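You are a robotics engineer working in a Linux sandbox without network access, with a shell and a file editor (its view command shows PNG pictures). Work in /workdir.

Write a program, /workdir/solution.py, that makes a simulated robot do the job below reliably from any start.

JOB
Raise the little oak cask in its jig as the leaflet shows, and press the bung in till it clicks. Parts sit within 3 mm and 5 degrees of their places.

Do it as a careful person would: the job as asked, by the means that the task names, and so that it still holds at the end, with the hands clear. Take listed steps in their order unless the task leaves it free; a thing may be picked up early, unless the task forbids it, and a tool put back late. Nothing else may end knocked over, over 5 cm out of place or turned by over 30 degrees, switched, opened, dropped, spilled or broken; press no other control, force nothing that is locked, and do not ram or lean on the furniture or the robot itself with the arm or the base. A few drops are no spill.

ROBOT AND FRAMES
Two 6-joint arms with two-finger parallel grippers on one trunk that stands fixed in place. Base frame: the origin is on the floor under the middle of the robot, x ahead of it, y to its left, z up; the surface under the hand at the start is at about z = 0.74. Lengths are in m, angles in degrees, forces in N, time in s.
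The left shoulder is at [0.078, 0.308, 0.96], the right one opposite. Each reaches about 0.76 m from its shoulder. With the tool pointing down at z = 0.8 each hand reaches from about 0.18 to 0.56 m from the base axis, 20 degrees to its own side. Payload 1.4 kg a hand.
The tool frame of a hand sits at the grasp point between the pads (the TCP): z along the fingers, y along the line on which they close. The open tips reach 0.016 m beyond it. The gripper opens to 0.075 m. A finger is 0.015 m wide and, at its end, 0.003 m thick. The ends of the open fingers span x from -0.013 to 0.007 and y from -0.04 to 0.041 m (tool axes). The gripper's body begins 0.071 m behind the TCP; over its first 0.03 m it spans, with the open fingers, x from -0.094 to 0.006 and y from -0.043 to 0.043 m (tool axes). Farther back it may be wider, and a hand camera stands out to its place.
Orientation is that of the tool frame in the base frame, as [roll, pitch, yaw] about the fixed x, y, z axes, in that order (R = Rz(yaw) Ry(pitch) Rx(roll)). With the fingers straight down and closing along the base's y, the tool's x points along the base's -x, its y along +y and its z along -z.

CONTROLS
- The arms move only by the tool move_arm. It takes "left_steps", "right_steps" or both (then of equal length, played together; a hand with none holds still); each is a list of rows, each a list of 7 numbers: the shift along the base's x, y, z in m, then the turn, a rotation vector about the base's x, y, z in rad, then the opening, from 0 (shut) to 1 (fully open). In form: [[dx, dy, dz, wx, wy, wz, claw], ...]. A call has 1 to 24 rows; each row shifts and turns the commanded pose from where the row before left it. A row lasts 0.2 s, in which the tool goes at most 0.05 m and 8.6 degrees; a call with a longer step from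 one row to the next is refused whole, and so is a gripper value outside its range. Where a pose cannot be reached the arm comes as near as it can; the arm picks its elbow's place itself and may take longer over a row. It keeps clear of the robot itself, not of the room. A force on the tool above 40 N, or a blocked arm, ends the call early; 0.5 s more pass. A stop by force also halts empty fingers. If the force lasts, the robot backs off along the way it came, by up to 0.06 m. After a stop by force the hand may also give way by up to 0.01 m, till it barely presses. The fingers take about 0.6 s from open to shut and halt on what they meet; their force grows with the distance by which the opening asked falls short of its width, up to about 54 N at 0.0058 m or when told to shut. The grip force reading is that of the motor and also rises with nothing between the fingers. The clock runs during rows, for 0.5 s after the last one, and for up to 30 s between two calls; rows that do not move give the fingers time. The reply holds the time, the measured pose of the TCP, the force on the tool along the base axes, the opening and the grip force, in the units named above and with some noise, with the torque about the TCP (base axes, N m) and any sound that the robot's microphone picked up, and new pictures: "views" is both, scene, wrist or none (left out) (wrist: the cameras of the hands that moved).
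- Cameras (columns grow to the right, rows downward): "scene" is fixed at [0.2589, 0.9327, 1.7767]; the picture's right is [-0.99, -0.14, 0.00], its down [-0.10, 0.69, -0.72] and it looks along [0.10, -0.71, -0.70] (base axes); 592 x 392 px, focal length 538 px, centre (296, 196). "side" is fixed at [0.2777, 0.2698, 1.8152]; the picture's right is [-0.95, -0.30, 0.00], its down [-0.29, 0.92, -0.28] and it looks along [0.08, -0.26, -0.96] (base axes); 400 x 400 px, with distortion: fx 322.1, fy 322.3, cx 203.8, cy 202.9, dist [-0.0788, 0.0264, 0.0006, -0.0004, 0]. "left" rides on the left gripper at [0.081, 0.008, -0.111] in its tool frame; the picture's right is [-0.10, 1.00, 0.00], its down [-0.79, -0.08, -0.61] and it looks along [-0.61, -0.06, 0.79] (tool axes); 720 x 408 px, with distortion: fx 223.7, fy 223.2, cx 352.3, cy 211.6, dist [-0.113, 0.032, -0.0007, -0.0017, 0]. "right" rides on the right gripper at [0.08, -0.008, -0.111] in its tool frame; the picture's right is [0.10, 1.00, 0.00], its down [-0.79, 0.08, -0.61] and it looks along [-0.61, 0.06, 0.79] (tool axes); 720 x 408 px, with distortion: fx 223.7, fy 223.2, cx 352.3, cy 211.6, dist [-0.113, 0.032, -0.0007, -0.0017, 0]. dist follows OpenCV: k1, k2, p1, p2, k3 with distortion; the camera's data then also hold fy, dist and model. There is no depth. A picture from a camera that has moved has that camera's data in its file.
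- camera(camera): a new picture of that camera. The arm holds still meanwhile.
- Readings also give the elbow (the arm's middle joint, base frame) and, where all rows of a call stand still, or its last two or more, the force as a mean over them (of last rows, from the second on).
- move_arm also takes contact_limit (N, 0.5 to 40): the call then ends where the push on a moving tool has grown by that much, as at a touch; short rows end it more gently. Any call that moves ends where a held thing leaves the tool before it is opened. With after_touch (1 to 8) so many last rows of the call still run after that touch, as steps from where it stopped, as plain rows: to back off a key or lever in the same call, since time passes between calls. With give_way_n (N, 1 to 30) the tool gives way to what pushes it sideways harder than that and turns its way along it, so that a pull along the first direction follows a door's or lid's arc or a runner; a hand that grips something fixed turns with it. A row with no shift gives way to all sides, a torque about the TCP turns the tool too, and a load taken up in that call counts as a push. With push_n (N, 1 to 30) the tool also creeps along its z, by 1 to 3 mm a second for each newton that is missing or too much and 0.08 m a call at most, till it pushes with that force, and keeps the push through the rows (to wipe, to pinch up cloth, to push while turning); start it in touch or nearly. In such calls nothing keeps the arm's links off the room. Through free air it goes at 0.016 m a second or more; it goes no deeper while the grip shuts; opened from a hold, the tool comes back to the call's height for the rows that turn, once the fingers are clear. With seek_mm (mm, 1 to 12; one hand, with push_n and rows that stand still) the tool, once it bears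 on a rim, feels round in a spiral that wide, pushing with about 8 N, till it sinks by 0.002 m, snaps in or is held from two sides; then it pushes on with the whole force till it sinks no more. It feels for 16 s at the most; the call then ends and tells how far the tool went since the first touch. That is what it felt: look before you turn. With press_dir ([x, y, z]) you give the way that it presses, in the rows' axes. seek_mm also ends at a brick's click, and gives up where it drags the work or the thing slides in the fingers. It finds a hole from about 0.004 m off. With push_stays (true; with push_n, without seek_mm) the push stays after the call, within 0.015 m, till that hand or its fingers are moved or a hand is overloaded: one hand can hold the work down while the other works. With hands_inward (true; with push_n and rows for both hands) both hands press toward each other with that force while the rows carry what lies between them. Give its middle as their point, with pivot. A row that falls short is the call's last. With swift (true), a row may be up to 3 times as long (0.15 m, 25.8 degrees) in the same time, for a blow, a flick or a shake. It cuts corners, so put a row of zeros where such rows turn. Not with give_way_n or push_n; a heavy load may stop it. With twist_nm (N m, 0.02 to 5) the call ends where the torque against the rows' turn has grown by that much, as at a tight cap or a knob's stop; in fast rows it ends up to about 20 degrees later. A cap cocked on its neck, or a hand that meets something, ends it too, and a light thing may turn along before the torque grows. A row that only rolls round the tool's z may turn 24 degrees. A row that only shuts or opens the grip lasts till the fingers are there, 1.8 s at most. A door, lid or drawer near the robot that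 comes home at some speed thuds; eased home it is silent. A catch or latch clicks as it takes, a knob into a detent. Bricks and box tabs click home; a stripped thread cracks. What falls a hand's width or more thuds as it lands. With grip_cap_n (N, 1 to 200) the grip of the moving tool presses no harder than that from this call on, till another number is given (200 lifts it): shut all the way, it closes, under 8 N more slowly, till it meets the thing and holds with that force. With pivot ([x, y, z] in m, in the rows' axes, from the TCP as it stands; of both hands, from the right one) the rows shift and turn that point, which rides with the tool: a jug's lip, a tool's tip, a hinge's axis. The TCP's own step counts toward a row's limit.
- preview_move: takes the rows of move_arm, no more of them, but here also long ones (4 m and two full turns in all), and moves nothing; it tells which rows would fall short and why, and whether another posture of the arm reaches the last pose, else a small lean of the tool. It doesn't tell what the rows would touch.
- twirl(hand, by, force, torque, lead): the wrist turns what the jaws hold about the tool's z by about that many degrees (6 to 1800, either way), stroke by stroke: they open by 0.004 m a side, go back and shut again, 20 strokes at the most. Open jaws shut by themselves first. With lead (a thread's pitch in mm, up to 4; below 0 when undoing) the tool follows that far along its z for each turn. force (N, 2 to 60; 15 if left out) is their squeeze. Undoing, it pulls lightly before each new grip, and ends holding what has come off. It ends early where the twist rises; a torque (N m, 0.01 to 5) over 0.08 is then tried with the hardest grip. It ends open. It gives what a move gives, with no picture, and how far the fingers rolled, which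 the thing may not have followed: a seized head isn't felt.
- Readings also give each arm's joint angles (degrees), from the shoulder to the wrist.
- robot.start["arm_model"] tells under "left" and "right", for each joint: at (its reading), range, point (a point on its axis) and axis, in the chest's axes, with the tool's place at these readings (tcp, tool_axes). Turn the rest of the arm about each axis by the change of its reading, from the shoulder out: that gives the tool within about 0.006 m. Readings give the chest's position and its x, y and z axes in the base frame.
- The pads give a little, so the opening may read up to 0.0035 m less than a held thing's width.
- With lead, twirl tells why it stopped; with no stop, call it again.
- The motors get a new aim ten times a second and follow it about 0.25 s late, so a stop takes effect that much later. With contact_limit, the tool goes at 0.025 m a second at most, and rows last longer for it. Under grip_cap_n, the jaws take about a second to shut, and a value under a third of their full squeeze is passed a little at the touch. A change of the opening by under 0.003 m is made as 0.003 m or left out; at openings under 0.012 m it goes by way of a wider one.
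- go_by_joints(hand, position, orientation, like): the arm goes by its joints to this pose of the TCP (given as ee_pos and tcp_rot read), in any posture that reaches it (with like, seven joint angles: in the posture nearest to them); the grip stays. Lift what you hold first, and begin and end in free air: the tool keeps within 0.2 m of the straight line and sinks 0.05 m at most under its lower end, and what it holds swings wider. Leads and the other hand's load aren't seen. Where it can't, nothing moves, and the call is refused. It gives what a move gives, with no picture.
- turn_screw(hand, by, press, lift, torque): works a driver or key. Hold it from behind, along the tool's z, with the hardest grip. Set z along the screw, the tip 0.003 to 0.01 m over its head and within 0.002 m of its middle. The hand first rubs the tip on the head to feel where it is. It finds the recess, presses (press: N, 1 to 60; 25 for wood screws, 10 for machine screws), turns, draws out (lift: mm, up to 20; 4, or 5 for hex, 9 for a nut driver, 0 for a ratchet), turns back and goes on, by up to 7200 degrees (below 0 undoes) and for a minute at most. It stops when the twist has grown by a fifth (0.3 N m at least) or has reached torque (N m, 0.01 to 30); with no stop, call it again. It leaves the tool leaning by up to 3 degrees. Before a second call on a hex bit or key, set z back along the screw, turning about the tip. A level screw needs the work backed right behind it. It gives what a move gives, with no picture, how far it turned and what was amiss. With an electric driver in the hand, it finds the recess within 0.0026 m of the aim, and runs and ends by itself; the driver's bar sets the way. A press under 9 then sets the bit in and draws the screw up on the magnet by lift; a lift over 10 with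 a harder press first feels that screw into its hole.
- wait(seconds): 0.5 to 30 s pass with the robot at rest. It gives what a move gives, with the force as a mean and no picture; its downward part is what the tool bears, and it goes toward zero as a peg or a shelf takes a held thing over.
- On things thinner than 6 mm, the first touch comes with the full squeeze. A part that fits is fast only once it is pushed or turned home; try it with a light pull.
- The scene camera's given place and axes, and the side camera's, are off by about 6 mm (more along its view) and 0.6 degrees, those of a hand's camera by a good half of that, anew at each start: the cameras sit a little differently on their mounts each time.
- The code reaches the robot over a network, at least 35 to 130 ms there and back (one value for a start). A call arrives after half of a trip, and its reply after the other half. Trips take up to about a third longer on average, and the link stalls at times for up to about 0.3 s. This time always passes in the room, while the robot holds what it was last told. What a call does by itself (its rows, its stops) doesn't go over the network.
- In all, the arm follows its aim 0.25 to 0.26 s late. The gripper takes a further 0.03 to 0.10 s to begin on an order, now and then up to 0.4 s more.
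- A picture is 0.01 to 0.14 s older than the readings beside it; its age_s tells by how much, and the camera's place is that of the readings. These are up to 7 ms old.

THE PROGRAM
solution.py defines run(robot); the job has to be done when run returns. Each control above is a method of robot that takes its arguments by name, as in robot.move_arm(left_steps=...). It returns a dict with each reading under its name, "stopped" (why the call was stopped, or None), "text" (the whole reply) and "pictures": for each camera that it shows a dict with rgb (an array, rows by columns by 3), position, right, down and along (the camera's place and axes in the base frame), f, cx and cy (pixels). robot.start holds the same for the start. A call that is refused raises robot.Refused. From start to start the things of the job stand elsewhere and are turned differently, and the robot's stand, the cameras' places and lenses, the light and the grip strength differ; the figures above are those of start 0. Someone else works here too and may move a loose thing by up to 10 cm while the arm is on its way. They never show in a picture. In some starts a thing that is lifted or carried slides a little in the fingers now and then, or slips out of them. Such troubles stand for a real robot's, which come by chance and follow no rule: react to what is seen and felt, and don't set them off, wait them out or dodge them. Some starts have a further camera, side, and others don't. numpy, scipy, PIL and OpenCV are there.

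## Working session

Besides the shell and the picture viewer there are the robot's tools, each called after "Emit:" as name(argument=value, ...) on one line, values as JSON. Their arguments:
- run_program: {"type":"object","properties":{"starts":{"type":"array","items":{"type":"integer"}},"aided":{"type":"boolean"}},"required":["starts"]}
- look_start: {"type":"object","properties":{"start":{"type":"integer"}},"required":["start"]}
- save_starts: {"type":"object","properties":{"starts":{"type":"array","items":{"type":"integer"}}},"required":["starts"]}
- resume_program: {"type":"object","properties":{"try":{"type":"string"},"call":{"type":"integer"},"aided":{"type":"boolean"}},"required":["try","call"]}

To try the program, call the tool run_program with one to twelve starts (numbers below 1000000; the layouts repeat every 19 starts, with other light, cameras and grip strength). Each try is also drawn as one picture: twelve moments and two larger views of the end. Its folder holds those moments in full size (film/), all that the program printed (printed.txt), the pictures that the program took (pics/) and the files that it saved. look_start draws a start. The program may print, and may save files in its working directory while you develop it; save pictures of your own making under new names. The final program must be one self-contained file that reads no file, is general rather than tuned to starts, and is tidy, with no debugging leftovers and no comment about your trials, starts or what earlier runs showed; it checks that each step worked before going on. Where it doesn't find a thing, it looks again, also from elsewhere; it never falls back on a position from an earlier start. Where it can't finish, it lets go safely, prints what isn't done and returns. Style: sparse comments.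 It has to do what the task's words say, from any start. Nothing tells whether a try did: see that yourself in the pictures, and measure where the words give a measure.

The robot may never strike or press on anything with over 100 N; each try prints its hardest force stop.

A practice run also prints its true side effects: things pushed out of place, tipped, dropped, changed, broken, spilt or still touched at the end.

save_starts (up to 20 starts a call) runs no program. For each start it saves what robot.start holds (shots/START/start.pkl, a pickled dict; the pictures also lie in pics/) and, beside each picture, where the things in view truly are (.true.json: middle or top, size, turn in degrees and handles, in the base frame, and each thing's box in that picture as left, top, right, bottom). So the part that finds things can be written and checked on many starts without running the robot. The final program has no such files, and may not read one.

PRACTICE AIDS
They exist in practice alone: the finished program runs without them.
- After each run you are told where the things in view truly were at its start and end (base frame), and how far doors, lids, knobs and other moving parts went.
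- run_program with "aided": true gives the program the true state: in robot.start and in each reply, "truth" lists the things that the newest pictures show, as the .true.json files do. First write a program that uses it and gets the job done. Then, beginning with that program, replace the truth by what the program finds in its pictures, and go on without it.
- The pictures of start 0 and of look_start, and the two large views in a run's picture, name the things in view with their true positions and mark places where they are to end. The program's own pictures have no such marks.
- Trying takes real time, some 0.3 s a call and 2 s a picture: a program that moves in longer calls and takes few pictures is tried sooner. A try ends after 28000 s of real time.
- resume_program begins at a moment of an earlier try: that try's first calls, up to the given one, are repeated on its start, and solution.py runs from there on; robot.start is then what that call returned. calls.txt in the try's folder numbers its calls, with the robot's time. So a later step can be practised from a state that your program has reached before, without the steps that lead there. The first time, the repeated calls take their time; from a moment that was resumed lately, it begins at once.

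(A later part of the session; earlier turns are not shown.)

```bash
cd /workdir && cat src/h_room.py src/i_bench.py src/j_move.py src/e_kit.py
```

```text
class Solid:
    """A convex piece of the hand or of what it holds, in the tool's frame."""

    def __init__(self, points):
        hull = ConvexHull(points)
        self.corners = hull.points[hull.vertices]
        self.planes = np.unique(hull.equations.round(5), axis=0).astype('f4')
        self.middle = self.corners.mean(0)
        self.size = norm(self.corners - self.middle, axis=1).max()

    def distance(self, tools, points, far, floor):
        """How far it is from the floor and from the points at each pose of the tool; below zero it cuts them."""
        out = np.minimum((tools[:, 2, :3] @ self.corners.T).min(1) + tools[:, 2, 3] - floor, far)
        middle = tools[:, :3, :3] @ self.middle + tools[:, :3, 3]
        i, j = np.nonzero(cdist(middle, points) < self.size + far)
        local = np.einsum('nab,na->nb', tools[i, :3, :3], points[j] - tools[i, :3, 3])
        np.minimum.at(out, i, (local @ self.planes[:, :3].T + self.planes[:, 3]).max(1))
        return out


def finger_solids(width, first=0):
    outline = finger_outline(width)
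    return [Solid(outline[a:b].reshape(-1, 3) * (1, side, 1)) for a, b in [(0, 3), (2, 4), (3, 5)][first:]
            for side in (1, -1)]


BODY = [Solid(box(*np.array(spans) * MM)) for spans in [
    ((-94, 13), (-57, 57), (-105, -57)), ((-82, -6), (-40, 40), (-215, -105)), ((-10, 88), (-14, 14), (-127, -111))]]


def crust(things):
    """Points on the things, about 5 mm apart, for the hand to keep clear of."""
    points = np.vstack([apply(t.T, t.mesh.dots) for t in things] + [np.zeros((1, 3))])
    return points[points[:, 2] > TABLE_Z + 0.006]


def clearance(solids, tools, points, far=0.03, floor=TABLE_Z):
    tools = np.reshape(tools, (-1, 4, 4))
    return np.min([s.distance(tools, points, far, floor) for s in solids], 0)


def skeleton(chain, q):
    """Points along the forearm, the hand and its camera."""
    T, joints, _ = chain.frames(q)
    ends = [joints[..., 2, :], joints[..., 3, :]] + [T[..., :3, :3] @ p + T[..., :3, 3] for p in np.array(
        [(-0.044, 0, -0.19), (-0.044, 0, -0.08), (0, 0, -0.02), (0.05, 0, -0.118)])]
    return np.stack([a + (b - a) * t for a, b in zip(ends, ends[1:]) for t in (0.25, 0.5, 0.75, 1)], -2)


def between(a, b, step):
    n = int(np.ceil(np.abs(b - a).max() / step)) + 1
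    return a + (b - a) * np.linspace(0, 1, n + 1)[1:, None]
KIT = {'jig': 1, 'rack': 2, 'head': 1, 'bottom': 1, 'small hoop': 2, 'large hoop': 2, 'bung': 1}
LOOSE = ('head', 'bottom', 'small hoop', 'large hoop', 'bung')
YAWS = {'jig': range(-40, 50, 20), 'rack': (-3, 0, 3)}


def rib_turn(picture, camera, T):
    """The turn that lines the bottom up with the way its rib and grain run in the picture."""
    span = np.arange(-27, 28) * MM
    X = box(span, span, [0.026]).reshape(len(span), len(span), 3)
    gx, gy = np.gradient(sample(picture.tone, picture.lens.pixels(apply(inv(camera) @ T, X)))[..., 0])
    return np.angle(((gx + 1j * gy) ** 2)[norm(X[..., :2], axis=2) < 0.027].sum(), deg=True) / 2


def in_sight(picture, camera, thing):
    """Whether the thing lies in the picture and shows a fair part of its outline."""
    inside = picture.lens.inside(picture.lens.pixels(apply(inv(camera) @ thing.T, thing.mesh.dots)), 2)
    alone = Scene(picture.lens, camera, [(thing.mesh, thing.T)]).outline(0)
    return inside.mean() > 0.8 and thing.shown > max(0.4 * len(alone['X']), 10)


class Failed(Exception):
    """The job cannot go on."""


class Setback(Exception):
    """A step has not worked out, but may be tried again."""


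class Bench:
    """Both hands and all things on the table, as far as they are known."""

    def __init__(self, robot):
        self.est, self.things = Filter(), []
        self.left, self.right = Hand(robot, 'left', self.est), Hand(robot, 'right', self.est)

    def other(self, hand):
        return self.left if hand is self.right else self.right

    def all(self, kind):
        return [thing for thing in self.things if thing.kind == kind]

    def hiding(self, hand, things=()):
        return [Fingers(hand), Fingers(self.other(hand))] + [t for t in self.things if t not in things]

    def look(self, hand, rough=False):
        """Takes a picture and brings everything in it up to date."""
        picture = hand.photo()
        self.update(hand, picture, self.things, rough)
        return picture

    def watch(self, hand, *things):
        """Looks, allowing that these things, and what the hand holds, may have moved."""
        things = [t for t in (hand.held,) + things if t]
        for thing in things:
            thing.stir()
        picture = self.look(hand)
        for thing in things:
            if thing.seen < 0.65 and thing.shown > 15:
                self.regain(hand, picture, thing, spread([3, 0.7, 3], [2, 4, 2]) if thing.held else spread(2, 3))
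        return picture

    def regain(self, hand, picture, thing, sigma):
        """Takes it that a thing has moved by about that much, if this explains the picture better."""
        saved = self.est.x.copy(), self.est.P.copy(), thing.seen, thing.shown
        thing.shake(sigma)
        self.update(hand, picture, [thing], rough=True)
        if thing.seen < max(saved[2] + 0.1, 0.45) or thing.shown < 0.6 * saved[3]:
            self.est.x, self.est.P, thing.seen, thing.shown = saved
        else:
            note('regained', thing.kind, saved[2], thing.seen, (self.est.x - saved[0])[thing.at] / spread(1, 1))

    def update(self, hand, picture, things, rough=False):
        align(self.est, hand, picture, things, self.hiding(hand, things), rough)

    def vacant(self, mesh, T):
        """Whether a thing could lie there, given the others on the table."""
        own = ConvexHull(apply(T, mesh.dots)[:, :2])
        for other in self.things:
            if not other.held:
                inside = (apply(other.T, other.mesh.dots)[:, :2] @ own.equations[:, :2].T + own.equations[:, 2]).max(1)
                if inside.min() < -0.012 or norm((other.T - T)[:2, 3]) < 0.04:
                    return False
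        return True

    def find(self, hand, picture, kind, around, tiles):
        """Looks for a thing of that kind on the table near a place."""
        camera, mesh = hand.camera(), STOCKED if kind == 'rack' else MESH[kind]
        height = TABLE_Z + JIG_HEIGHT * (kind == 'jig')
        offsets = box(*[(np.arange(n) - (n - 1) / 2) * 0.11 for n in tiles], [0])
        found = [hunt(picture, camera, mesh, pose(np.r_[around, height] + offset, turn('z', yaw)), 0.055)
                 for offset in offsets for yaw in YAWS.get(kind, [0])]
        found = [T for merit, T in sorted(found, key=lambda f: -f[0]) if merit > 0.33 and self.vacant(mesh, T)]
        for T in found[:3]:
            yaws = range(-8, 9, 2) if kind in YAWS else [rib_turn(picture, camera, T) if kind == 'bottom' else 0]
            T = max((hunt(picture, camera, mesh, T @ pose(R=turn('z', yaw)), 0.004, 0.001, 200) for yaw in yaws),
                    key=lambda f: f[0])[1]
            options = [('long rack', PITCH / 2), ('long rack', -PITCH / 2), ('short rack', 0)]
            for name, shift in options if kind == 'rack' else [(kind, 0)]:
                saved = self.est.x.copy(), self.est.P.copy()
                new = self.suppose(name, T @ pose((0, shift, 0)))
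                self.update(hand, picture, new + self.things)
                in_view = all(in_sight(picture, hand.camera(), t) for t in new)
                if in_view and min(t.seen for t in new) > (0.45 if kind == 'rack' else 0.6):
                    self.things += new
                    return True
                self.est.x, self.est.P = saved
                if not in_view:
                    break
        return False

    def suppose(self, kind, T):
        things = [Thing(self.est, kind, T, spread([40, 40, 0], [0, 0, 5]))]
        for slot in SLOTS.get(kind, []):
            things.append(Thing(self.est, 'stave', T @ slot, np.zeros(6)))
            things[-1].put(T @ slot, spread([1, 1, 0.2], [0.3, 0.6, 2]), follows=things[0].motion())
        return things

    def missing(self):
        return [kind for kind, count in KIT.items() if sum(kind in t.kind for t in self.things) < count]

    def scan(self, hand, picture, y):
        """Adds the parts of the kit that a picture shows."""
        align(self.est, hand, picture, [Fingers(hand)], rough=True)
        if self.things:
            self.update(hand, picture, self.things, rough=True)
            self.things = [t for t in self.things if t.kind not in LOOSE or t.carrier or t.seen > 0.3
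                           or not in_sight(picture, hand.camera(), t)]
        for kind in self.missing():
            while kind in self.missing() and self.find(hand, picture, kind, (0.47, y), (4, 3)):
                pass
            if not self.things:
                return
ROOM = 0.018


def grasp(top, yaw, lean, depth):
    """Tool pose with the pads centred on the point top and reaching that far below it."""
    outline = finger_outline(0)
    corners = np.r_[outline[2::-1, 0], outline[:3, 1]] @ downward(0, lean).T
    edge = np.vstack([np.linspace(a, b, 30) for a, b in zip(corners, corners[1:])])
    level = edge[:, 2].min() + depth
    touching = edge[edge[:, 2] <= level, 0]
    return pose(top, turn('z', yaw)) @ pose((-(touching.min() + touching.max()) / 2, 0, -level), downward(0, lean))


class Mover(Bench):
    """Plans and makes the moves through free air."""

    def obstacles(self, but=None):
        return crust([t for t in self.things if t is not but and not t.held])

    def strain(self, hand, tools, width, points, tight=0.005):
        """How awkward each tool pose is: near the end of the arm's reach or near things. Infinite if it cannot be."""
        shape, tools = tools.shape[:-2], tools.reshape(-1, 4, 4)
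        q = hand.solve(tools)
        slack = np.nan_to_num([(hand.chain.margin(q) - 2) / 10, (q[:, 2] - 26) / 28, (78 - abs(q[:, 4] - 90)) / 25,
                               q[:, 0] * 0 + 1, q[:, 0] * 0 + 1], nan=-1)
        ok = slack.min(0) > 0
        if ok.any():
            slack[3, ok] = clearance(finger_solids(width), tools[ok], points, tight) / tight
            slack[4, ok] = (clearance(hand.body, tools[ok], points, 0.02) - 0.004) / 0.014
        cost = (np.maximum(1 - slack, 0) ** 2).sum(0) + 0.05 * ((q[:, 4] - 90) ** 2 + 0.3 * q[:, 5] ** 2) / 50 ** 2
        return np.where(slack.min(0) > 0, cost, np.inf).reshape(shape)

    def route(self, hand, goal):
        """Postures to pass through so that the hand and its load keep clear of everything."""
        solids = hand.body + finger_solids(max(hand.width, hand.opening))
        if hand.held:
            solids.append(Solid(apply(hand.held.local, hand.held.mesh.dots)))
        points, other = self.obstacles(), self.other(hand)
        bones, ends, rng = skeleton(other.chain, other.q), np.array([hand.q, goal]), np.random.default_rng(0)

        def room(path):
            apart = cdist(skeleton(hand.chain, path).reshape(-1, 3), bones).reshape(len(path), -1).min(1)
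            return np.minimum(clearance(solids, hand.tool(path), points, ROOM + 0.002, TABLE_Z + 0.022), apart - 0.11)

        def free(a, b, wanted):
            path = between(a, b, 1.5)
            need = (at_ends - 0.002 + 0.0007 * np.abs(path[:, None] - ends).max(2)).min(1)
            return (room(path) > np.minimum(need, wanted)).all()

        def exits(q, wanted):
            moves = rng.uniform(-1, 1, (300, 6)) * [0.09, 0.08, 0.08, 0.25, 0.25, 0.25] + [-0.06, 0, 0.07, 0, 0, 0]
            tools = nudge(hand.tool(q), moves * rng.uniform(0.15, 1.5, (300, 1)))
            near = hand.solve(tools)
            near = np.r_[[q], near[(hand.chain.margin(near) > 3) & (near[:, 2] > 26) & (tools[:, 0, 3] > 0.24)][:90]]
            return near[room(near) > wanted][:30]

        at_ends = room(ends)
        for wanted in ROOM, 0.7 * ROOM, 0.45 * ROOM:
            if free(*ends, wanted):
                return ends
            nodes = np.vstack([ends] + [exits(q, wanted) for q in ends])
            length, tried = cdist(*[nodes * [2, 2, 1.5, 1, 1, 0.5]] * 2) + 8, np.eye(len(nodes), dtype=bool)
            for _ in range(400):
                way, before = [1], dijkstra(length, indices=0, return_predecessors=True)[1]
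                while way[0] > 0:
                    way.insert(0, before[way[0]])
                if way[0] < 0:
                    break
                for a, b in zip(way, way[1:]):
                    if not (tried[a, b] or free(nodes[a], nodes[b], wanted)):
                        length[a, b] = length[b, a] = np.inf
                        break
                    tried[a, b] = True
                else:
                    return nodes[way]
        raise Halted('no clear way')

    def travel(self, hand, T, **options):
        goal = hand.solve(T)
        if hand.chain.margin(goal) < 1:
            raise Halted('a pose was out of reach')
        way, path = self.route(hand, goal), []
        for a, b in zip(way, way[1:]):
            if np.abs(b - a).max() > 0:
                length = norm(np.diff(hand.tool(between(a, b, 3))[:, :3, 3], axis=0), axis=1).sum()
                path += list(a + (b - a) * eased(int(max(length / 0.028, np.abs(b - a).max() / 5.5)) + 3)[:, None])
        if path:
            hand.follow(path, **options)

    def park(self, hand):
        shoulder = hand.chain.point[0]
        T = pose(shoulder + (0.25, 0.4 * shoulder[1], 0.1), downward(60 * shoulder[1], 12))
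        if norm(gap(hand.tool(), T)[:3]) > 0.05:
            self.travel(hand, T, rest=0)

    def view(self, hand, at, distance, heading=0, elevation=60):
        """Goes to where the hand's camera has a clear sight of a point, from about that direction."""
        options = box(range(-90, 91, 10), range(35, 86, 5), (12, 20, 28), np.array([0.85, 1, 1.15]) * distance)
        tools = np.array([pose(at - d * downward(h, 90 - e)[:, 2], downward(h, 90 - e - up)) for h, e, up, d in options])
        tools = tools @ pose(-hand.mount[:3, 3])
        wanted = (((options - (heading, elevation, 20, distance)) / (60, 25, 25, 0.4 * distance)) ** 2).sum(1)
        cost = wanted + self.strain(hand, tools, OPEN, self.obstacles(), 0.025)
        self.travel(hand, tools[cost.argmin()])

    def inspect(self, hand, x, y, distance, turn_by, elevation):
        self.view(hand, np.array([x, y, TABLE_Z]), distance, turn_by + 90 * (y - hand.chain.point[0, 1]), elevation)
        self.scan(hand, hand.photo(), y)

    def survey(self, thorough=True):
        """Looks the table over till the whole kit is found, from other sides where the first looks do not do."""
        for hand in self.left, self.right:
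            self.park(hand)
        for turn_by, elevation, x in (0, 62, 0.45), (20, 72, 0.5), (-20, 60, 0.4), (0, 80, 0.58):
            for hand, places in (self.right, (-0.06, -0.26, -0.44)), (self.left, (0.02, 0.18, 0.33)):
                for y in places:
                    if thorough or self.missing():
                        self.inspect(hand, x, y, 0.42, turn_by, elevation)
                self.park(hand)
            thorough = False
        if self.missing():
            raise Failed('could not find: ' + ', '.join(self.missing()))

    def seek(self, hand, thing):
        """Finds a thing again that is no longer where it was."""
        if thing.kind == 'stave':
            self.view(hand, thing.T[:3, 3] + (0, 0, 0.06), 0.3, 0, 50)
            self.watch(hand, thing)
            if thing.seen < 0.6:
                raise Failed('a stave has got away')
            return
        self.things.remove(thing)
        for turn_by, elevation in (0, 68), (25, 60), (-25, 75):
            if self.missing():
                self.inspect(hand, *thing.T[:2, 3], 0.36, turn_by, elevation)
        if self.missing():
            self.survey(False)
JIG_HEIGHT, STAVE_HEIGHT, RING, PITCH, RACK_FLOOR = np.array([16, 140, 47, 56, 8]) * MM


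def round_thing(profile, stuff, n=48):
    return lathe(np.array(profile) * MM, stuff, n)


def prism(outline, ys, stuff):
    return loft([[(x * MM, y * MM, z * MM) for x, z in outline] for y in ys], stuff)


def jig_mesh():
    post = [(73, 0), (73, 46), (64, 46), (60.4, 40), (60.4, 36), (58, 36), (58, 12), (55.4, 6), (55.4, 0)]
    posts = [moved(prism(post, (-6, 6), GREEN), pose(R=turn('z', a))) for a in range(45, 360, 90)]
    plate = [(0.1, -4), (15.5, -4), (16.4, 0), (78, 0), (78, -15.8), (0.1, -15.8)]
    return Mesh(round_thing(plate, GREEN, 64), *posts)


def rack_piece(count):
    half = count * 28 + 3.4
    channel = [(-18.8, 0), (18.8, 0), (18.8, 49.3), (8.4, 49.3), (8.4, 8), (-8.4, 8), (-8.4, 49.3), (-18.8, 49.3)]
    return prism(channel, np.linspace(-half, half, 2 * count), GREEN)


def rack_slots(count):
    return [pose((0.0013, (k - (count - 1) / 2) * PITCH, RACK_FLOOR), turn('z', 180)) for k in range(count)]


def stave_piece():
    """The origin is the middle of the foot; x points out of the cask."""
    half = [(0, 51, 2), (8, 51, 0), (15.8, 51, 0), (15.85, 53.4, 0), (33, 55.8, 0), (50, 56.2, 0), (50.05, 58.4, 0)]
    levels = half + [(70, 59.7, 0)] + [(140 - z, outer, inset) for z, outer, inset in half[::-1]]
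    rings = []
    for z, outer, inset in levels:
        arcs = [(r, a * (19.9 - np.degrees(inset / r))) for r, way in ((outer, 1), (42.7, -1))
                for a in way * np.linspace(-1, 1, 5)]
        rings.append([polar(r * MM, a) + (-RING, 0, z * MM) for r, a in arcs])
    return loft(rings, [OAK] * 5 + [CHAR] * 4 + [OAK])


def hoop_mesh(radius, height, stuff):
    return Mesh(round_thing([(radius - 1.7, 0), (radius, 0), (radius, height), (radius - 1.7, height)], stuff))


def finger_outline(width):
    # Rows: height, back edge, front edge, inner face, outer face.
    levels = np.array([(16, -3.8, 7, 0.1, 2.7), (4, -13.8, 7.2, 0, 4.5), (-15, -30, 7.6, 0.8, 8.3),
                       (-35, -47.4, 8, 1.7, 16.4), (-57, -86, 8.4, 2.6, 24.9)]) * MM
    return np.array([[(a, i, z), (b, i, z), (b, o, z), (a, o, z)] for z, a, b, i, o in levels]) + (0, width / 2, 0)


def hand_mesh(width):
    finger = finger_outline(width) - (0.0014, 0, 0.0023)
    body = [[(x, y * (0.032 + max(width / 2, 0.025)), z) for x, y in [(-0.094, -1), (0.013, -1), (0.013, 1), (-0.094, 1)]]
            for z in (-0.13, -0.052)]
    return Mesh(loft(finger, FINGER), loft(finger * (1, -1, 1), FINGER), loft(body, HIDDEN))


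MESH = {
    'jig': jig_mesh(),
    'stave': Mesh(stave_piece(), creases=False),
    'long rack': Mesh(rack_piece(5)),
    'short rack': Mesh(rack_piece(4)),
    'small hoop': hoop_mesh(54, 16, BLACK),
    'large hoop': hoop_mesh(59, 14, STEEL),
    'bottom': Mesh(round_thing([(0.1, 0), (14, 0), (14, 8.5), (42, 8.5), (42, 18), (39.3, 20.7), (0.1, 20.7)], OAK),
                   prism([(-7.8, 20.7), (7.8, 20.7), (7.8, 34), (-7.8, 34)], (-31.6, 31.6), OAK)),
    'head': Mesh(round_thing([(11.6, 0), (39.3, 0), (42, 2.7), (42, 8), (52.5, 8), (52.5, 13.6), (51.2, 15.1),
                              (19.7, 15.1), (19.7, 29), (11.6, 29)], OAK)),
    'bung': Mesh(round_thing([(0.1, 0), (8.5, 0), (11.2, 8), (11.2, 15), (13.9, 15), (13.9, 27.6), (0.1, 27.6)], RED, 24)),
}
SLOTS = {'long rack': rack_slots(5), 'short rack': rack_slots(4)}
STOCKED = Mesh(rack_piece(4), *[moved(stave_piece(), T) for T in rack_slots(4)])
```

Emit:
run_program(starts=[0,1,2,4,6,8,9,10], aided=true)

```text
start 0: the program ran to its end; ended at 332 s after 197 calls; force stops 0; side effects: cask bung is still touched; picture: runs/022_start0/film.png
truly, at the start (base frame, m): small hoop middle [0.384, 0.156, 0.748], turned -76.0 degrees; large hoop middle [0.415, -0.259, 0.747], turned -96.0 degrees; large hoop middle [0.423, 0.306, 0.747], turned -89.0 degrees; small hoop middle [0.386, -0.436, 0.748], turned -91.0 degrees; cask bottom middle [0.376, 0.026, 0.757], turned -98.0 degrees; oak stave middle [0.508, 0.092, 0.818], turned -90.0 degrees; oak stave middle [0.508, 0.148, 0.818], turned -90.0 degrees; oak stave middle [0.508, 0.204, 0.818], turned -90.0 degrees; oak stave middle [0.508, 0.26, 0.818], turned -90.0 degrees; oak stave middle [0.508, 0.316, 0.818], turned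 -90.0 degrees; oak stave middle [0.508, -0.192, 0.818], turned -90.0 degrees; oak stave middle [0.508, -0.248, 0.818], turned -90.0 degrees; oak stave middle [0.508, -0.304, 0.818], turned -90.0 degrees; oak stave middle [0.508, -0.36, 0.818], turned -90.0 degrees; cask head middle [0.413, -0.118, 0.754], turned -84.0 degrees; bung middle [0.482, -0.475, 0.754], turned -58.0 degrees
truly, at the end (base frame, m): small hoop middle [0.384, 0.156, 0.748], turned -76.0 degrees; large hoop middle [0.415, -0.259, 0.747], turned -96.0 degrees; large hoop middle [0.423, 0.306, 0.747], turned -89.0 degrees; small hoop middle [0.386, -0.436, 0.748], turned -91.0 degrees; cask bottom middle [0.376, 0.026, 0.757], turned -98.0 degrees; oak stave middle [0.508, 0.092, 0.818], turned -90.0 degrees; oak stave middle [0.508, 0.148, 0.818], turned -90.0 degrees; oak stave middle [0.508, 0.204, 0.818], turned -90.0 degrees; oak stave middle [0.508, 0.26, 0.818], turned -90.0 degrees; oak stave middle [0.508, 0.316, 0.818], turned -90.0 degrees; oak stave middle [0.508, -0.192, 0.818], turned -90.0 degrees; oak stave middle [0.508, -0.248, 0.818], turned -90.0 degrees; oak stave middle [0.508, -0.304, 0.818], turned -90.0 degrees; oak stave middle [0.508, -0.36, 0.818], turned -90.0 degrees; cask head middle [0.543, -0.049, 0.77], turned -82.0 degrees; bung middle [0.541, -0.05, 0.79], turned -6.0 degrees
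3 Failed('too many setbacks')

start 1: the program ran to its end; ended at 370 s after 203 calls; force stops 0; side effects: cask bung is still touched; picture: runs/022_start1/film.png
truly, at the start (base frame, m): small hoop middle [0.401, 0.142, 0.748], turned -89.0 degrees; large hoop middle [0.409, -0.262, 0.747], turned -91.0 degrees; large hoop middle [0.391, 0.283, 0.747], turned -88.0 degrees; small hoop middle [0.412, -0.411, 0.748], turned -88.0 degrees; cask bottom middle [0.419, 0.017, 0.757], turned -98.0 degrees; oak stave middle [0.508, 0.092, 0.818], turned -90.0 degrees; oak stave middle [0.508, 0.148, 0.818], turned -90.0 degrees; oak stave middle [0.508, 0.204, 0.818], turned -90.0 degrees; oak stave middle [0.508, 0.26, 0.818], turned -90.0 degrees; oak stave middle [0.508, 0.316, 0.818], turned -90.0 degrees; oak stave middle [0.508, -0.192, 0.818], turned -90.0 degrees; oak stave middle [0.508, -0.248, 0.818], turned -90.0 degrees; oak stave middle [0.508, -0.304, 0.818], turned -90.0 degrees; oak stave middle [0.508, -0.36, 0.818], turned -90.0 degrees; cask head middle [0.377, -0.11, 0.754], turned -78.0 degrees; bung middle [0.509, -0.461, 0.754], turned -101.0 degrees
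truly, at the end (base frame, m): small hoop middle [0.401, 0.142, 0.748], turned -89.0 degrees; large hoop middle [0.409, -0.262, 0.747], turned -91.0 degrees; large hoop middle [0.391, 0.283, 0.747], turned -88.0 degrees; small hoop middle [0.412, -0.411, 0.748], turned -88.0 degrees; cask bottom middle [0.419, 0.017, 0.757], turned -98.0 degrees; oak stave middle [0.508, 0.092, 0.818], turned -90.0 degrees; oak stave middle [0.508, 0.148, 0.818], turned -90.0 degrees; oak stave middle [0.508, 0.204, 0.818], turned -90.0 degrees; oak stave middle [0.508, 0.26, 0.818], turned -90.0 degrees; oak stave middle [0.508, 0.316, 0.818], turned -90.0 degrees; oak stave middle [0.508, -0.192, 0.818], turned -90.0 degrees; oak stave middle [0.508, -0.248, 0.818], turned -90.0 degrees; oak stave middle [0.508, -0.304, 0.818], turned -90.0 degrees; oak stave middle [0.508, -0.36, 0.818], turned -90.0 degrees; cask head middle [0.545, -0.05, 0.77], turned -76.0 degrees; bung middle [0.543, -0.052, 0.79], turned -60.0 degrees
3 Failed('too many setbacks')

start 2: the program ran to its end; ended at 362 s after 212 calls; force stops 0; side effects: cask bung is still touched; picture: runs/022_start2/film.png
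truly, at the start (base frame, m): small hoop middle [0.39, 0.142, 0.748], turned -85.0 degrees; large hoop middle [0.413, -0.252, 0.747], turned -96.0 degrees; large hoop middle [0.384, 0.313, 0.747], turned -79.0 degrees; small hoop middle [0.378, -0.415, 0.748], turned -97.0 degrees; cask bottom middle [0.378, 0.025, 0.757], turned -89.0 degrees; oak stave middle [0.508, 0.092, 0.818], turned -90.0 degrees; oak stave middle [0.508, 0.148, 0.818], turned -90.0 degrees; oak stave middle [0.508, 0.204, 0.818], turned -90.0 degrees; oak stave middle [0.508, 0.26, 0.818], turned -90.0 degrees; oak stave middle [0.508, 0.316, 0.818], turned -90.0 degrees; oak stave middle [0.508, -0.192, 0.818], turned -90.0 degrees; oak stave middle [0.508, -0.248, 0.818], turned -90.0 degrees; oak stave middle [0.508, -0.304, 0.818], turned -90.0 degrees; oak stave middle [0.508, -0.36, 0.818], turned -90.0 degrees; cask head middle [0.399, -0.112, 0.754], turned -85.0 degrees; bung middle [0.487, -0.412, 0.754], turned -103.0 degrees
truly, at the end (base frame, m): small hoop middle [0.39, 0.142, 0.748], turned -85.0 degrees; large hoop middle [0.413, -0.252, 0.747], turned -96.0 degrees; large hoop middle [0.384, 0.313, 0.747], turned -79.0 degrees; small hoop middle [0.378, -0.415, 0.748], turned -97.0 degrees; cask bottom middle [0.378, 0.025, 0.757], turned -89.0 degrees; oak stave middle [0.508, 0.092, 0.818], turned -90.0 degrees; oak stave middle [0.508, 0.148, 0.818], turned -90.0 degrees; oak stave middle [0.508, 0.204, 0.818], turned -90.0 degrees; oak stave middle [0.508, 0.26, 0.818], turned -90.0 degrees; oak stave middle [0.508, 0.316, 0.818], turned -90.0 degrees; oak stave middle [0.508, -0.192, 0.818], turned -90.0 degrees; oak stave middle [0.508, -0.248, 0.818], turned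 -90.0 degrees; oak stave middle [0.508, -0.304, 0.818], turned -90.0 degrees; oak stave middle [0.508, -0.36, 0.818], turned -90.0 degrees; cask head middle [0.545, -0.05, 0.77], turned -84.0 degrees; bung middle [0.542, -0.05, 0.791], turned -118.0 degrees
3 Failed('too many setbacks')

start 4: the program ran to its end; ended at 211 s after 110 calls; force stops 0; side effects: cask bung is still touched; picture: runs/022_start4/film.png
truly, at the start (base frame, m): small hoop middle [0.392, 0.148, 0.748], turned -85.0 degrees; large hoop middle [0.413, -0.262, 0.747], turned -89.0 degrees; large hoop middle [0.402, 0.294, 0.747], turned -80.0 degrees; small hoop middle [0.423, -0.421, 0.748], turned -93.0 degrees; cask bottom middle [0.399, 0.022, 0.757], turned -91.0 degrees; oak stave middle [0.508, 0.092, 0.818], turned -90.0 degrees; oak stave middle [0.508, 0.148, 0.818], turned -90.0 degrees; oak stave middle [0.508, 0.204, 0.818], turned -90.0 degrees; oak stave middle [0.508, 0.26, 0.818], turned -90.0 degrees; oak stave middle [0.508, 0.316, 0.818], turned -90.0 degrees; oak stave middle [0.508, -0.192, 0.818], turned -90.0 degrees; oak stave middle [0.508, -0.248, 0.818], turned -90.0 degrees; oak stave middle [0.508, -0.304, 0.818], turned -90.0 degrees; oak stave middle [0.508, -0.36, 0.818], turned -90.0 degrees; cask head middle [0.376, -0.107, 0.754], turned -85.0 degrees; bung middle [0.631, -0.431, 0.754], turned -104.0 degrees
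truly, at the end (base frame, m): small hoop middle [0.392, 0.148, 0.748], turned -85.0 degrees; large hoop middle [0.413, -0.262, 0.747], turned -89.0 degrees; large hoop middle [0.402, 0.294, 0.747], turned -80.0 degrees; small hoop middle [0.423, -0.421, 0.748], turned -93.0 degrees; cask bottom middle [0.399, 0.022, 0.757], turned -91.0 degrees; oak stave middle [0.508, 0.092, 0.818], turned -90.0 degrees; oak stave middle [0.508, 0.148, 0.818], turned -90.0 degrees; oak stave middle [0.508, 0.204, 0.818], turned -90.0 degrees; oak stave middle [0.508, 0.26, 0.818], turned -90.0 degrees; oak stave middle [0.508, 0.316, 0.818], turned -90.0 degrees; oak stave middle [0.508, -0.192, 0.818], turned -90.0 degrees; oak stave middle [0.508, -0.248, 0.818], turned -90.0 degrees; oak stave middle [0.508, -0.304, 0.818], turned -90.0 degrees; oak stave middle [0.508, -0.36, 0.818], turned -90.0 degrees; cask head middle [0.523, -0.06, 0.848], turned -87.0 degrees; bung middle [0.525, -0.059, 0.87], turned -75.0 degrees
2 Failed('too many setbacks')

start 6: the program ran to its end; ended at 480 s after 283 calls; force stops 2, the hardest at 40 N; side effects: cask head is still touched; picture: runs/022_start6/film.png
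truly, at the start (base frame, m): small hoop middle [0.418, 0.153, 0.748], turned -95.0 degrees; large hoop middle [0.416, -0.256, 0.747], turned -92.0 degrees; large hoop middle [0.418, 0.288, 0.747], turned -90.0 degrees; small hoop middle [0.396, -0.433, 0.748], turned -111.0 degrees; cask bottom middle [0.399, 0.025, 0.757], turned -95.0 degrees; oak stave middle [0.508, 0.092, 0.818], turned -90.0 degrees; oak stave middle [0.508, 0.148, 0.818], turned -90.0 degrees; oak stave middle [0.508, 0.204, 0.818], turned -90.0 degrees; oak stave middle [0.508, 0.26, 0.818], turned -90.0 degrees; oak stave middle [0.508, 0.316, 0.818], turned -90.0 degrees; oak stave middle [0.508, -0.192, 0.818], turned -90.0 degrees; oak stave middle [0.508, -0.248, 0.818], turned -90.0 degrees; oak stave middle [0.508, -0.304, 0.818], turned -90.0 degrees; oak stave middle [0.508, -0.36, 0.818], turned -90.0 degrees; cask head middle [0.38, -0.107, 0.754], turned -85.0 degrees; bung middle [0.507, -0.443, 0.754], turned -112.0 degrees
truly, at the end (base frame, m): small hoop middle [0.418, 0.153, 0.748], turned -95.0 degrees; large hoop middle [0.416, -0.256, 0.747], turned -92.0 degrees; large hoop middle [0.418, 0.288, 0.747], turned -90.0 degrees; small hoop middle [0.396, -0.433, 0.748], turned -111.0 degrees; cask bottom middle [0.399, 0.025, 0.757], turned -95.0 degrees; oak stave middle [0.508, 0.092, 0.818], turned -90.0 degrees; oak stave middle [0.508, 0.148, 0.818], turned -90.0 degrees; oak stave middle [0.508, 0.204, 0.818], turned -90.0 degrees; oak stave middle [0.508, 0.26, 0.818], turned -90.0 degrees; oak stave middle [0.508, 0.316, 0.818], turned -90.0 degrees; oak stave middle [0.508, -0.192, 0.818], turned -90.0 degrees; oak stave middle [0.508, -0.248, 0.818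], turned -90.0 degrees; oak stave middle [0.508, -0.304, 0.818], turned -90.0 degrees; oak stave middle [0.508, -0.36, 0.818], turned -90.0 degrees; cask head middle [0.537, -0.05, 0.77], turned -78.0 degrees; bung middle [0.496, -0.07, 0.784], turned -121.0 degrees
3 Failed('too many setbacks')

start 8: the program ran to its end; ended at 249 s after 120 calls; force stops 0; side effects: none; picture: runs/022_start8/film.png
truly, at the start (base frame, m): small hoop middle [0.398, 0.167, 0.748], turned -97.0 degrees; large hoop middle [0.394, -0.239, 0.747], turned -94.0 degrees; large hoop middle [0.395, 0.339, 0.747], turned -96.0 degrees; small hoop middle [0.404, -0.379, 0.748], turned -89.0 degrees; cask bottom middle [0.436, 0.021, 0.757], turned -85.0 degrees; oak stave middle [0.508, 0.092, 0.818], turned -90.0 degrees; oak stave middle [0.508, 0.148, 0.818], turned -90.0 degrees; oak stave middle [0.508, 0.204, 0.818], turned -90.0 degrees; oak stave middle [0.508, 0.26, 0.818], turned -90.0 degrees; oak stave middle [0.508, 0.316, 0.818], turned -90.0 degrees; oak stave middle [0.508, -0.192, 0.818], turned -90.0 degrees; oak stave middle [0.508, -0.248, 0.818], turned -90.0 degrees; oak stave middle [0.508, -0.304, 0.818], turned -90.0 degrees; oak stave middle [0.508, -0.36, 0.818], turned -90.0 degrees; cask head middle [0.396, -0.101, 0.754], turned -82.0 degrees; bung middle [0.521, -0.479, 0.754], turned -76.0 degrees
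truly, at the end (base frame, m): small hoop middle [0.398, 0.167, 0.748], turned -97.0 degrees; large hoop middle [0.394, -0.239, 0.747], turned -94.0 degrees; large hoop middle [0.395, 0.339, 0.747], turned -96.0 degrees; small hoop middle [0.404, -0.379, 0.748], turned -89.0 degrees; cask bottom middle [0.436, 0.021, 0.757], turned -85.0 degrees; oak stave middle [0.508, 0.092, 0.818], turned -90.0 degrees; oak stave middle [0.508, 0.148, 0.818], turned -90.0 degrees; oak stave middle [0.508, 0.204, 0.818], turned -90.0 degrees; oak stave middle [0.508, 0.26, 0.818], turned -90.0 degrees; oak stave middle [0.508, 0.316, 0.818], turned -90.0 degrees; oak stave middle [0.508, -0.192, 0.818], turned -90.0 degrees; oak stave middle [0.508, -0.248, 0.818], turned -90.0 degrees; oak stave middle [0.508, -0.304, 0.818], turned -90.0 degrees; oak stave middle [0.508, -0.36, 0.818], turned -90.0 degrees; cask head middle [0.538, -0.052, 0.77], turned -92.0 degrees; bung middle [0.538, -0.052, 0.785], turned -26.0 degrees

start 9: the program ran to its end; ended at 366 s after 216 calls; force stops 0; side effects: cask bung is still touched; picture: runs/022_start9/film.png
truly, at the start (base frame, m): small hoop middle [0.423, 0.141, 0.748], turned -84.0 degrees; large hoop middle [0.41, -0.257, 0.747], turned -89.0 degrees; large hoop middle [0.403, 0.316, 0.747], turned -108.0 degrees; small hoop middle [0.378, -0.44, 0.748], turned -85.0 degrees; cask bottom middle [0.373, 0.02, 0.757], turned -89.0 degrees; oak stave middle [0.508, 0.092, 0.818], turned -90.0 degrees; oak stave middle [0.508, 0.148, 0.818], turned -90.0 degrees; oak stave middle [0.508, 0.204, 0.818], turned -90.0 degrees; oak stave middle [0.508, 0.26, 0.818], turned -90.0 degrees; oak stave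 middle [0.508, 0.316, 0.818], turned -90.0 degrees; oak stave middle [0.508, -0.192, 0.818], turned -90.0 degrees; oak stave middle [0.508, -0.248, 0.818], turned -90.0 degrees; oak stave middle [0.508, -0.304, 0.818], turned -90.0 degrees; oak stave middle [0.508, -0.36, 0.818], turned -90.0 degrees; cask head middle [0.424, -0.121, 0.754], turned -90.0 degrees; bung middle [0.49, -0.464, 0.754], turned -100.0 degrees
truly, at the end (base frame, m): small hoop middle [0.423, 0.141, 0.748], turned -84.0 degrees; large hoop middle [0.41, -0.257, 0.747], turned -89.0 degrees; large hoop middle [0.403, 0.316, 0.747], turned -108.0 degrees; small hoop middle [0.378, -0.44, 0.748], turned -85.0 degrees; cask bottom middle [0.373, 0.02, 0.757], turned -89.0 degrees; oak stave middle [0.508, 0.092, 0.818], turned -90.0 degrees; oak stave middle [0.508, 0.148, 0.818], turned -90.0 degrees; oak stave middle [0.508, 0.204, 0.818], turned -90.0 degrees; oak stave middle [0.508, 0.26, 0.818], turned -90.0 degrees; oak stave middle [0.508, 0.316, 0.818], turned -90.0 degrees; oak stave middle [0.508, -0.192, 0.818], turned -90.0 degrees; oak stave middle [0.508, -0.248, 0.818], turned -90.0 degrees; oak stave middle [0.508, -0.304, 0.818], turned -90.0 degrees; oak stave middle [0.508, -0.36, 0.818], turned -90.0 degrees; cask head middle [0.544, -0.048, 0.77], turned -90.0 degrees; bung middle [0.543, -0.049, 0.79], turned -48.0 degrees
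3 Failed('too many setbacks')

start 10: the program ran to its end; ended at 458 s after 205 calls; force stops 0; side effects: cask bung is still touched; picture: runs/022_start10/film.png
truly, at the start (base frame, m): small hoop middle [0.386, 0.148, 0.748], turned -88.0 degrees; large hoop middle [0.378, -0.252, 0.747], turned -90.0 degrees; large hoop middle [0.406, 0.324, 0.747], turned -78.0 degrees; small hoop middle [0.402, -0.388, 0.748], turned -89.0 degrees; cask bottom middle [0.418, 0.031, 0.757], turned -90.0 degrees; oak stave middle [0.508, 0.092, 0.818], turned -90.0 degrees; oak stave middle [0.508, 0.148, 0.818], turned -90.0 degrees; oak stave middle [0.508, 0.204, 0.818], turned -90.0 degrees; oak stave middle [0.508, 0.26, 0.818], turned -90.0 degrees; oak stave middle [0.508, 0.316, 0.818], turned -90.0 degrees; oak stave middle [0.508, -0.192, 0.818], turned -90.0 degrees; oak stave middle [0.508, -0.248, 0.818], turned -90.0 degrees; oak stave middle [0.508, -0.304, 0.818], turned -90.0 degrees; oak stave middle [0.508, -0.36, 0.818], turned -90.0 degrees; cask head middle [0.377, -0.104, 0.754], turned -84.0 degrees; bung middle [0.521, -0.416, 0.754], turned -96.0 degrees
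truly, at the end (base frame, m): small hoop middle [0.386, 0.148, 0.748], turned -88.0 degrees; large hoop middle [0.378, -0.252, 0.747], turned -90.0 degrees; large hoop middle [0.406, 0.324, 0.747], turned -78.0 degrees; small hoop middle [0.402, -0.388, 0.748], turned -89.0 degrees; cask bottom middle [0.418, 0.031, 0.757], turned -90.0 degrees; oak stave middle [0.508, 0.092, 0.818], turned -90.0 degrees; oak stave middle [0.508, 0.148, 0.818], turned -90.0 degrees; oak stave middle [0.508, 0.204, 0.818], turned -90.0 degrees; oak stave middle [0.508, 0.26, 0.818], turned -90.0 degrees; oak stave middle [0.508, 0.316, 0.818], turned -90.0 degrees; oak stave middle [0.508, -0.192, 0.818], turned -90.0 degrees; oak stave middle [0.508, -0.248, 0.818], turned -90.0 degrees; oak stave middle [0.508, -0.304, 0.818], turned -90.0 degrees; oak stave middle [0.508, -0.36, 0.818], turned -90.0 degrees; cask head middle [0.544, -0.049, 0.77], turned -99.0 degrees; bung middle [0.511, -0.064, 0.787], turned -149.0 degrees
2 Failed('too many setbacks')
```

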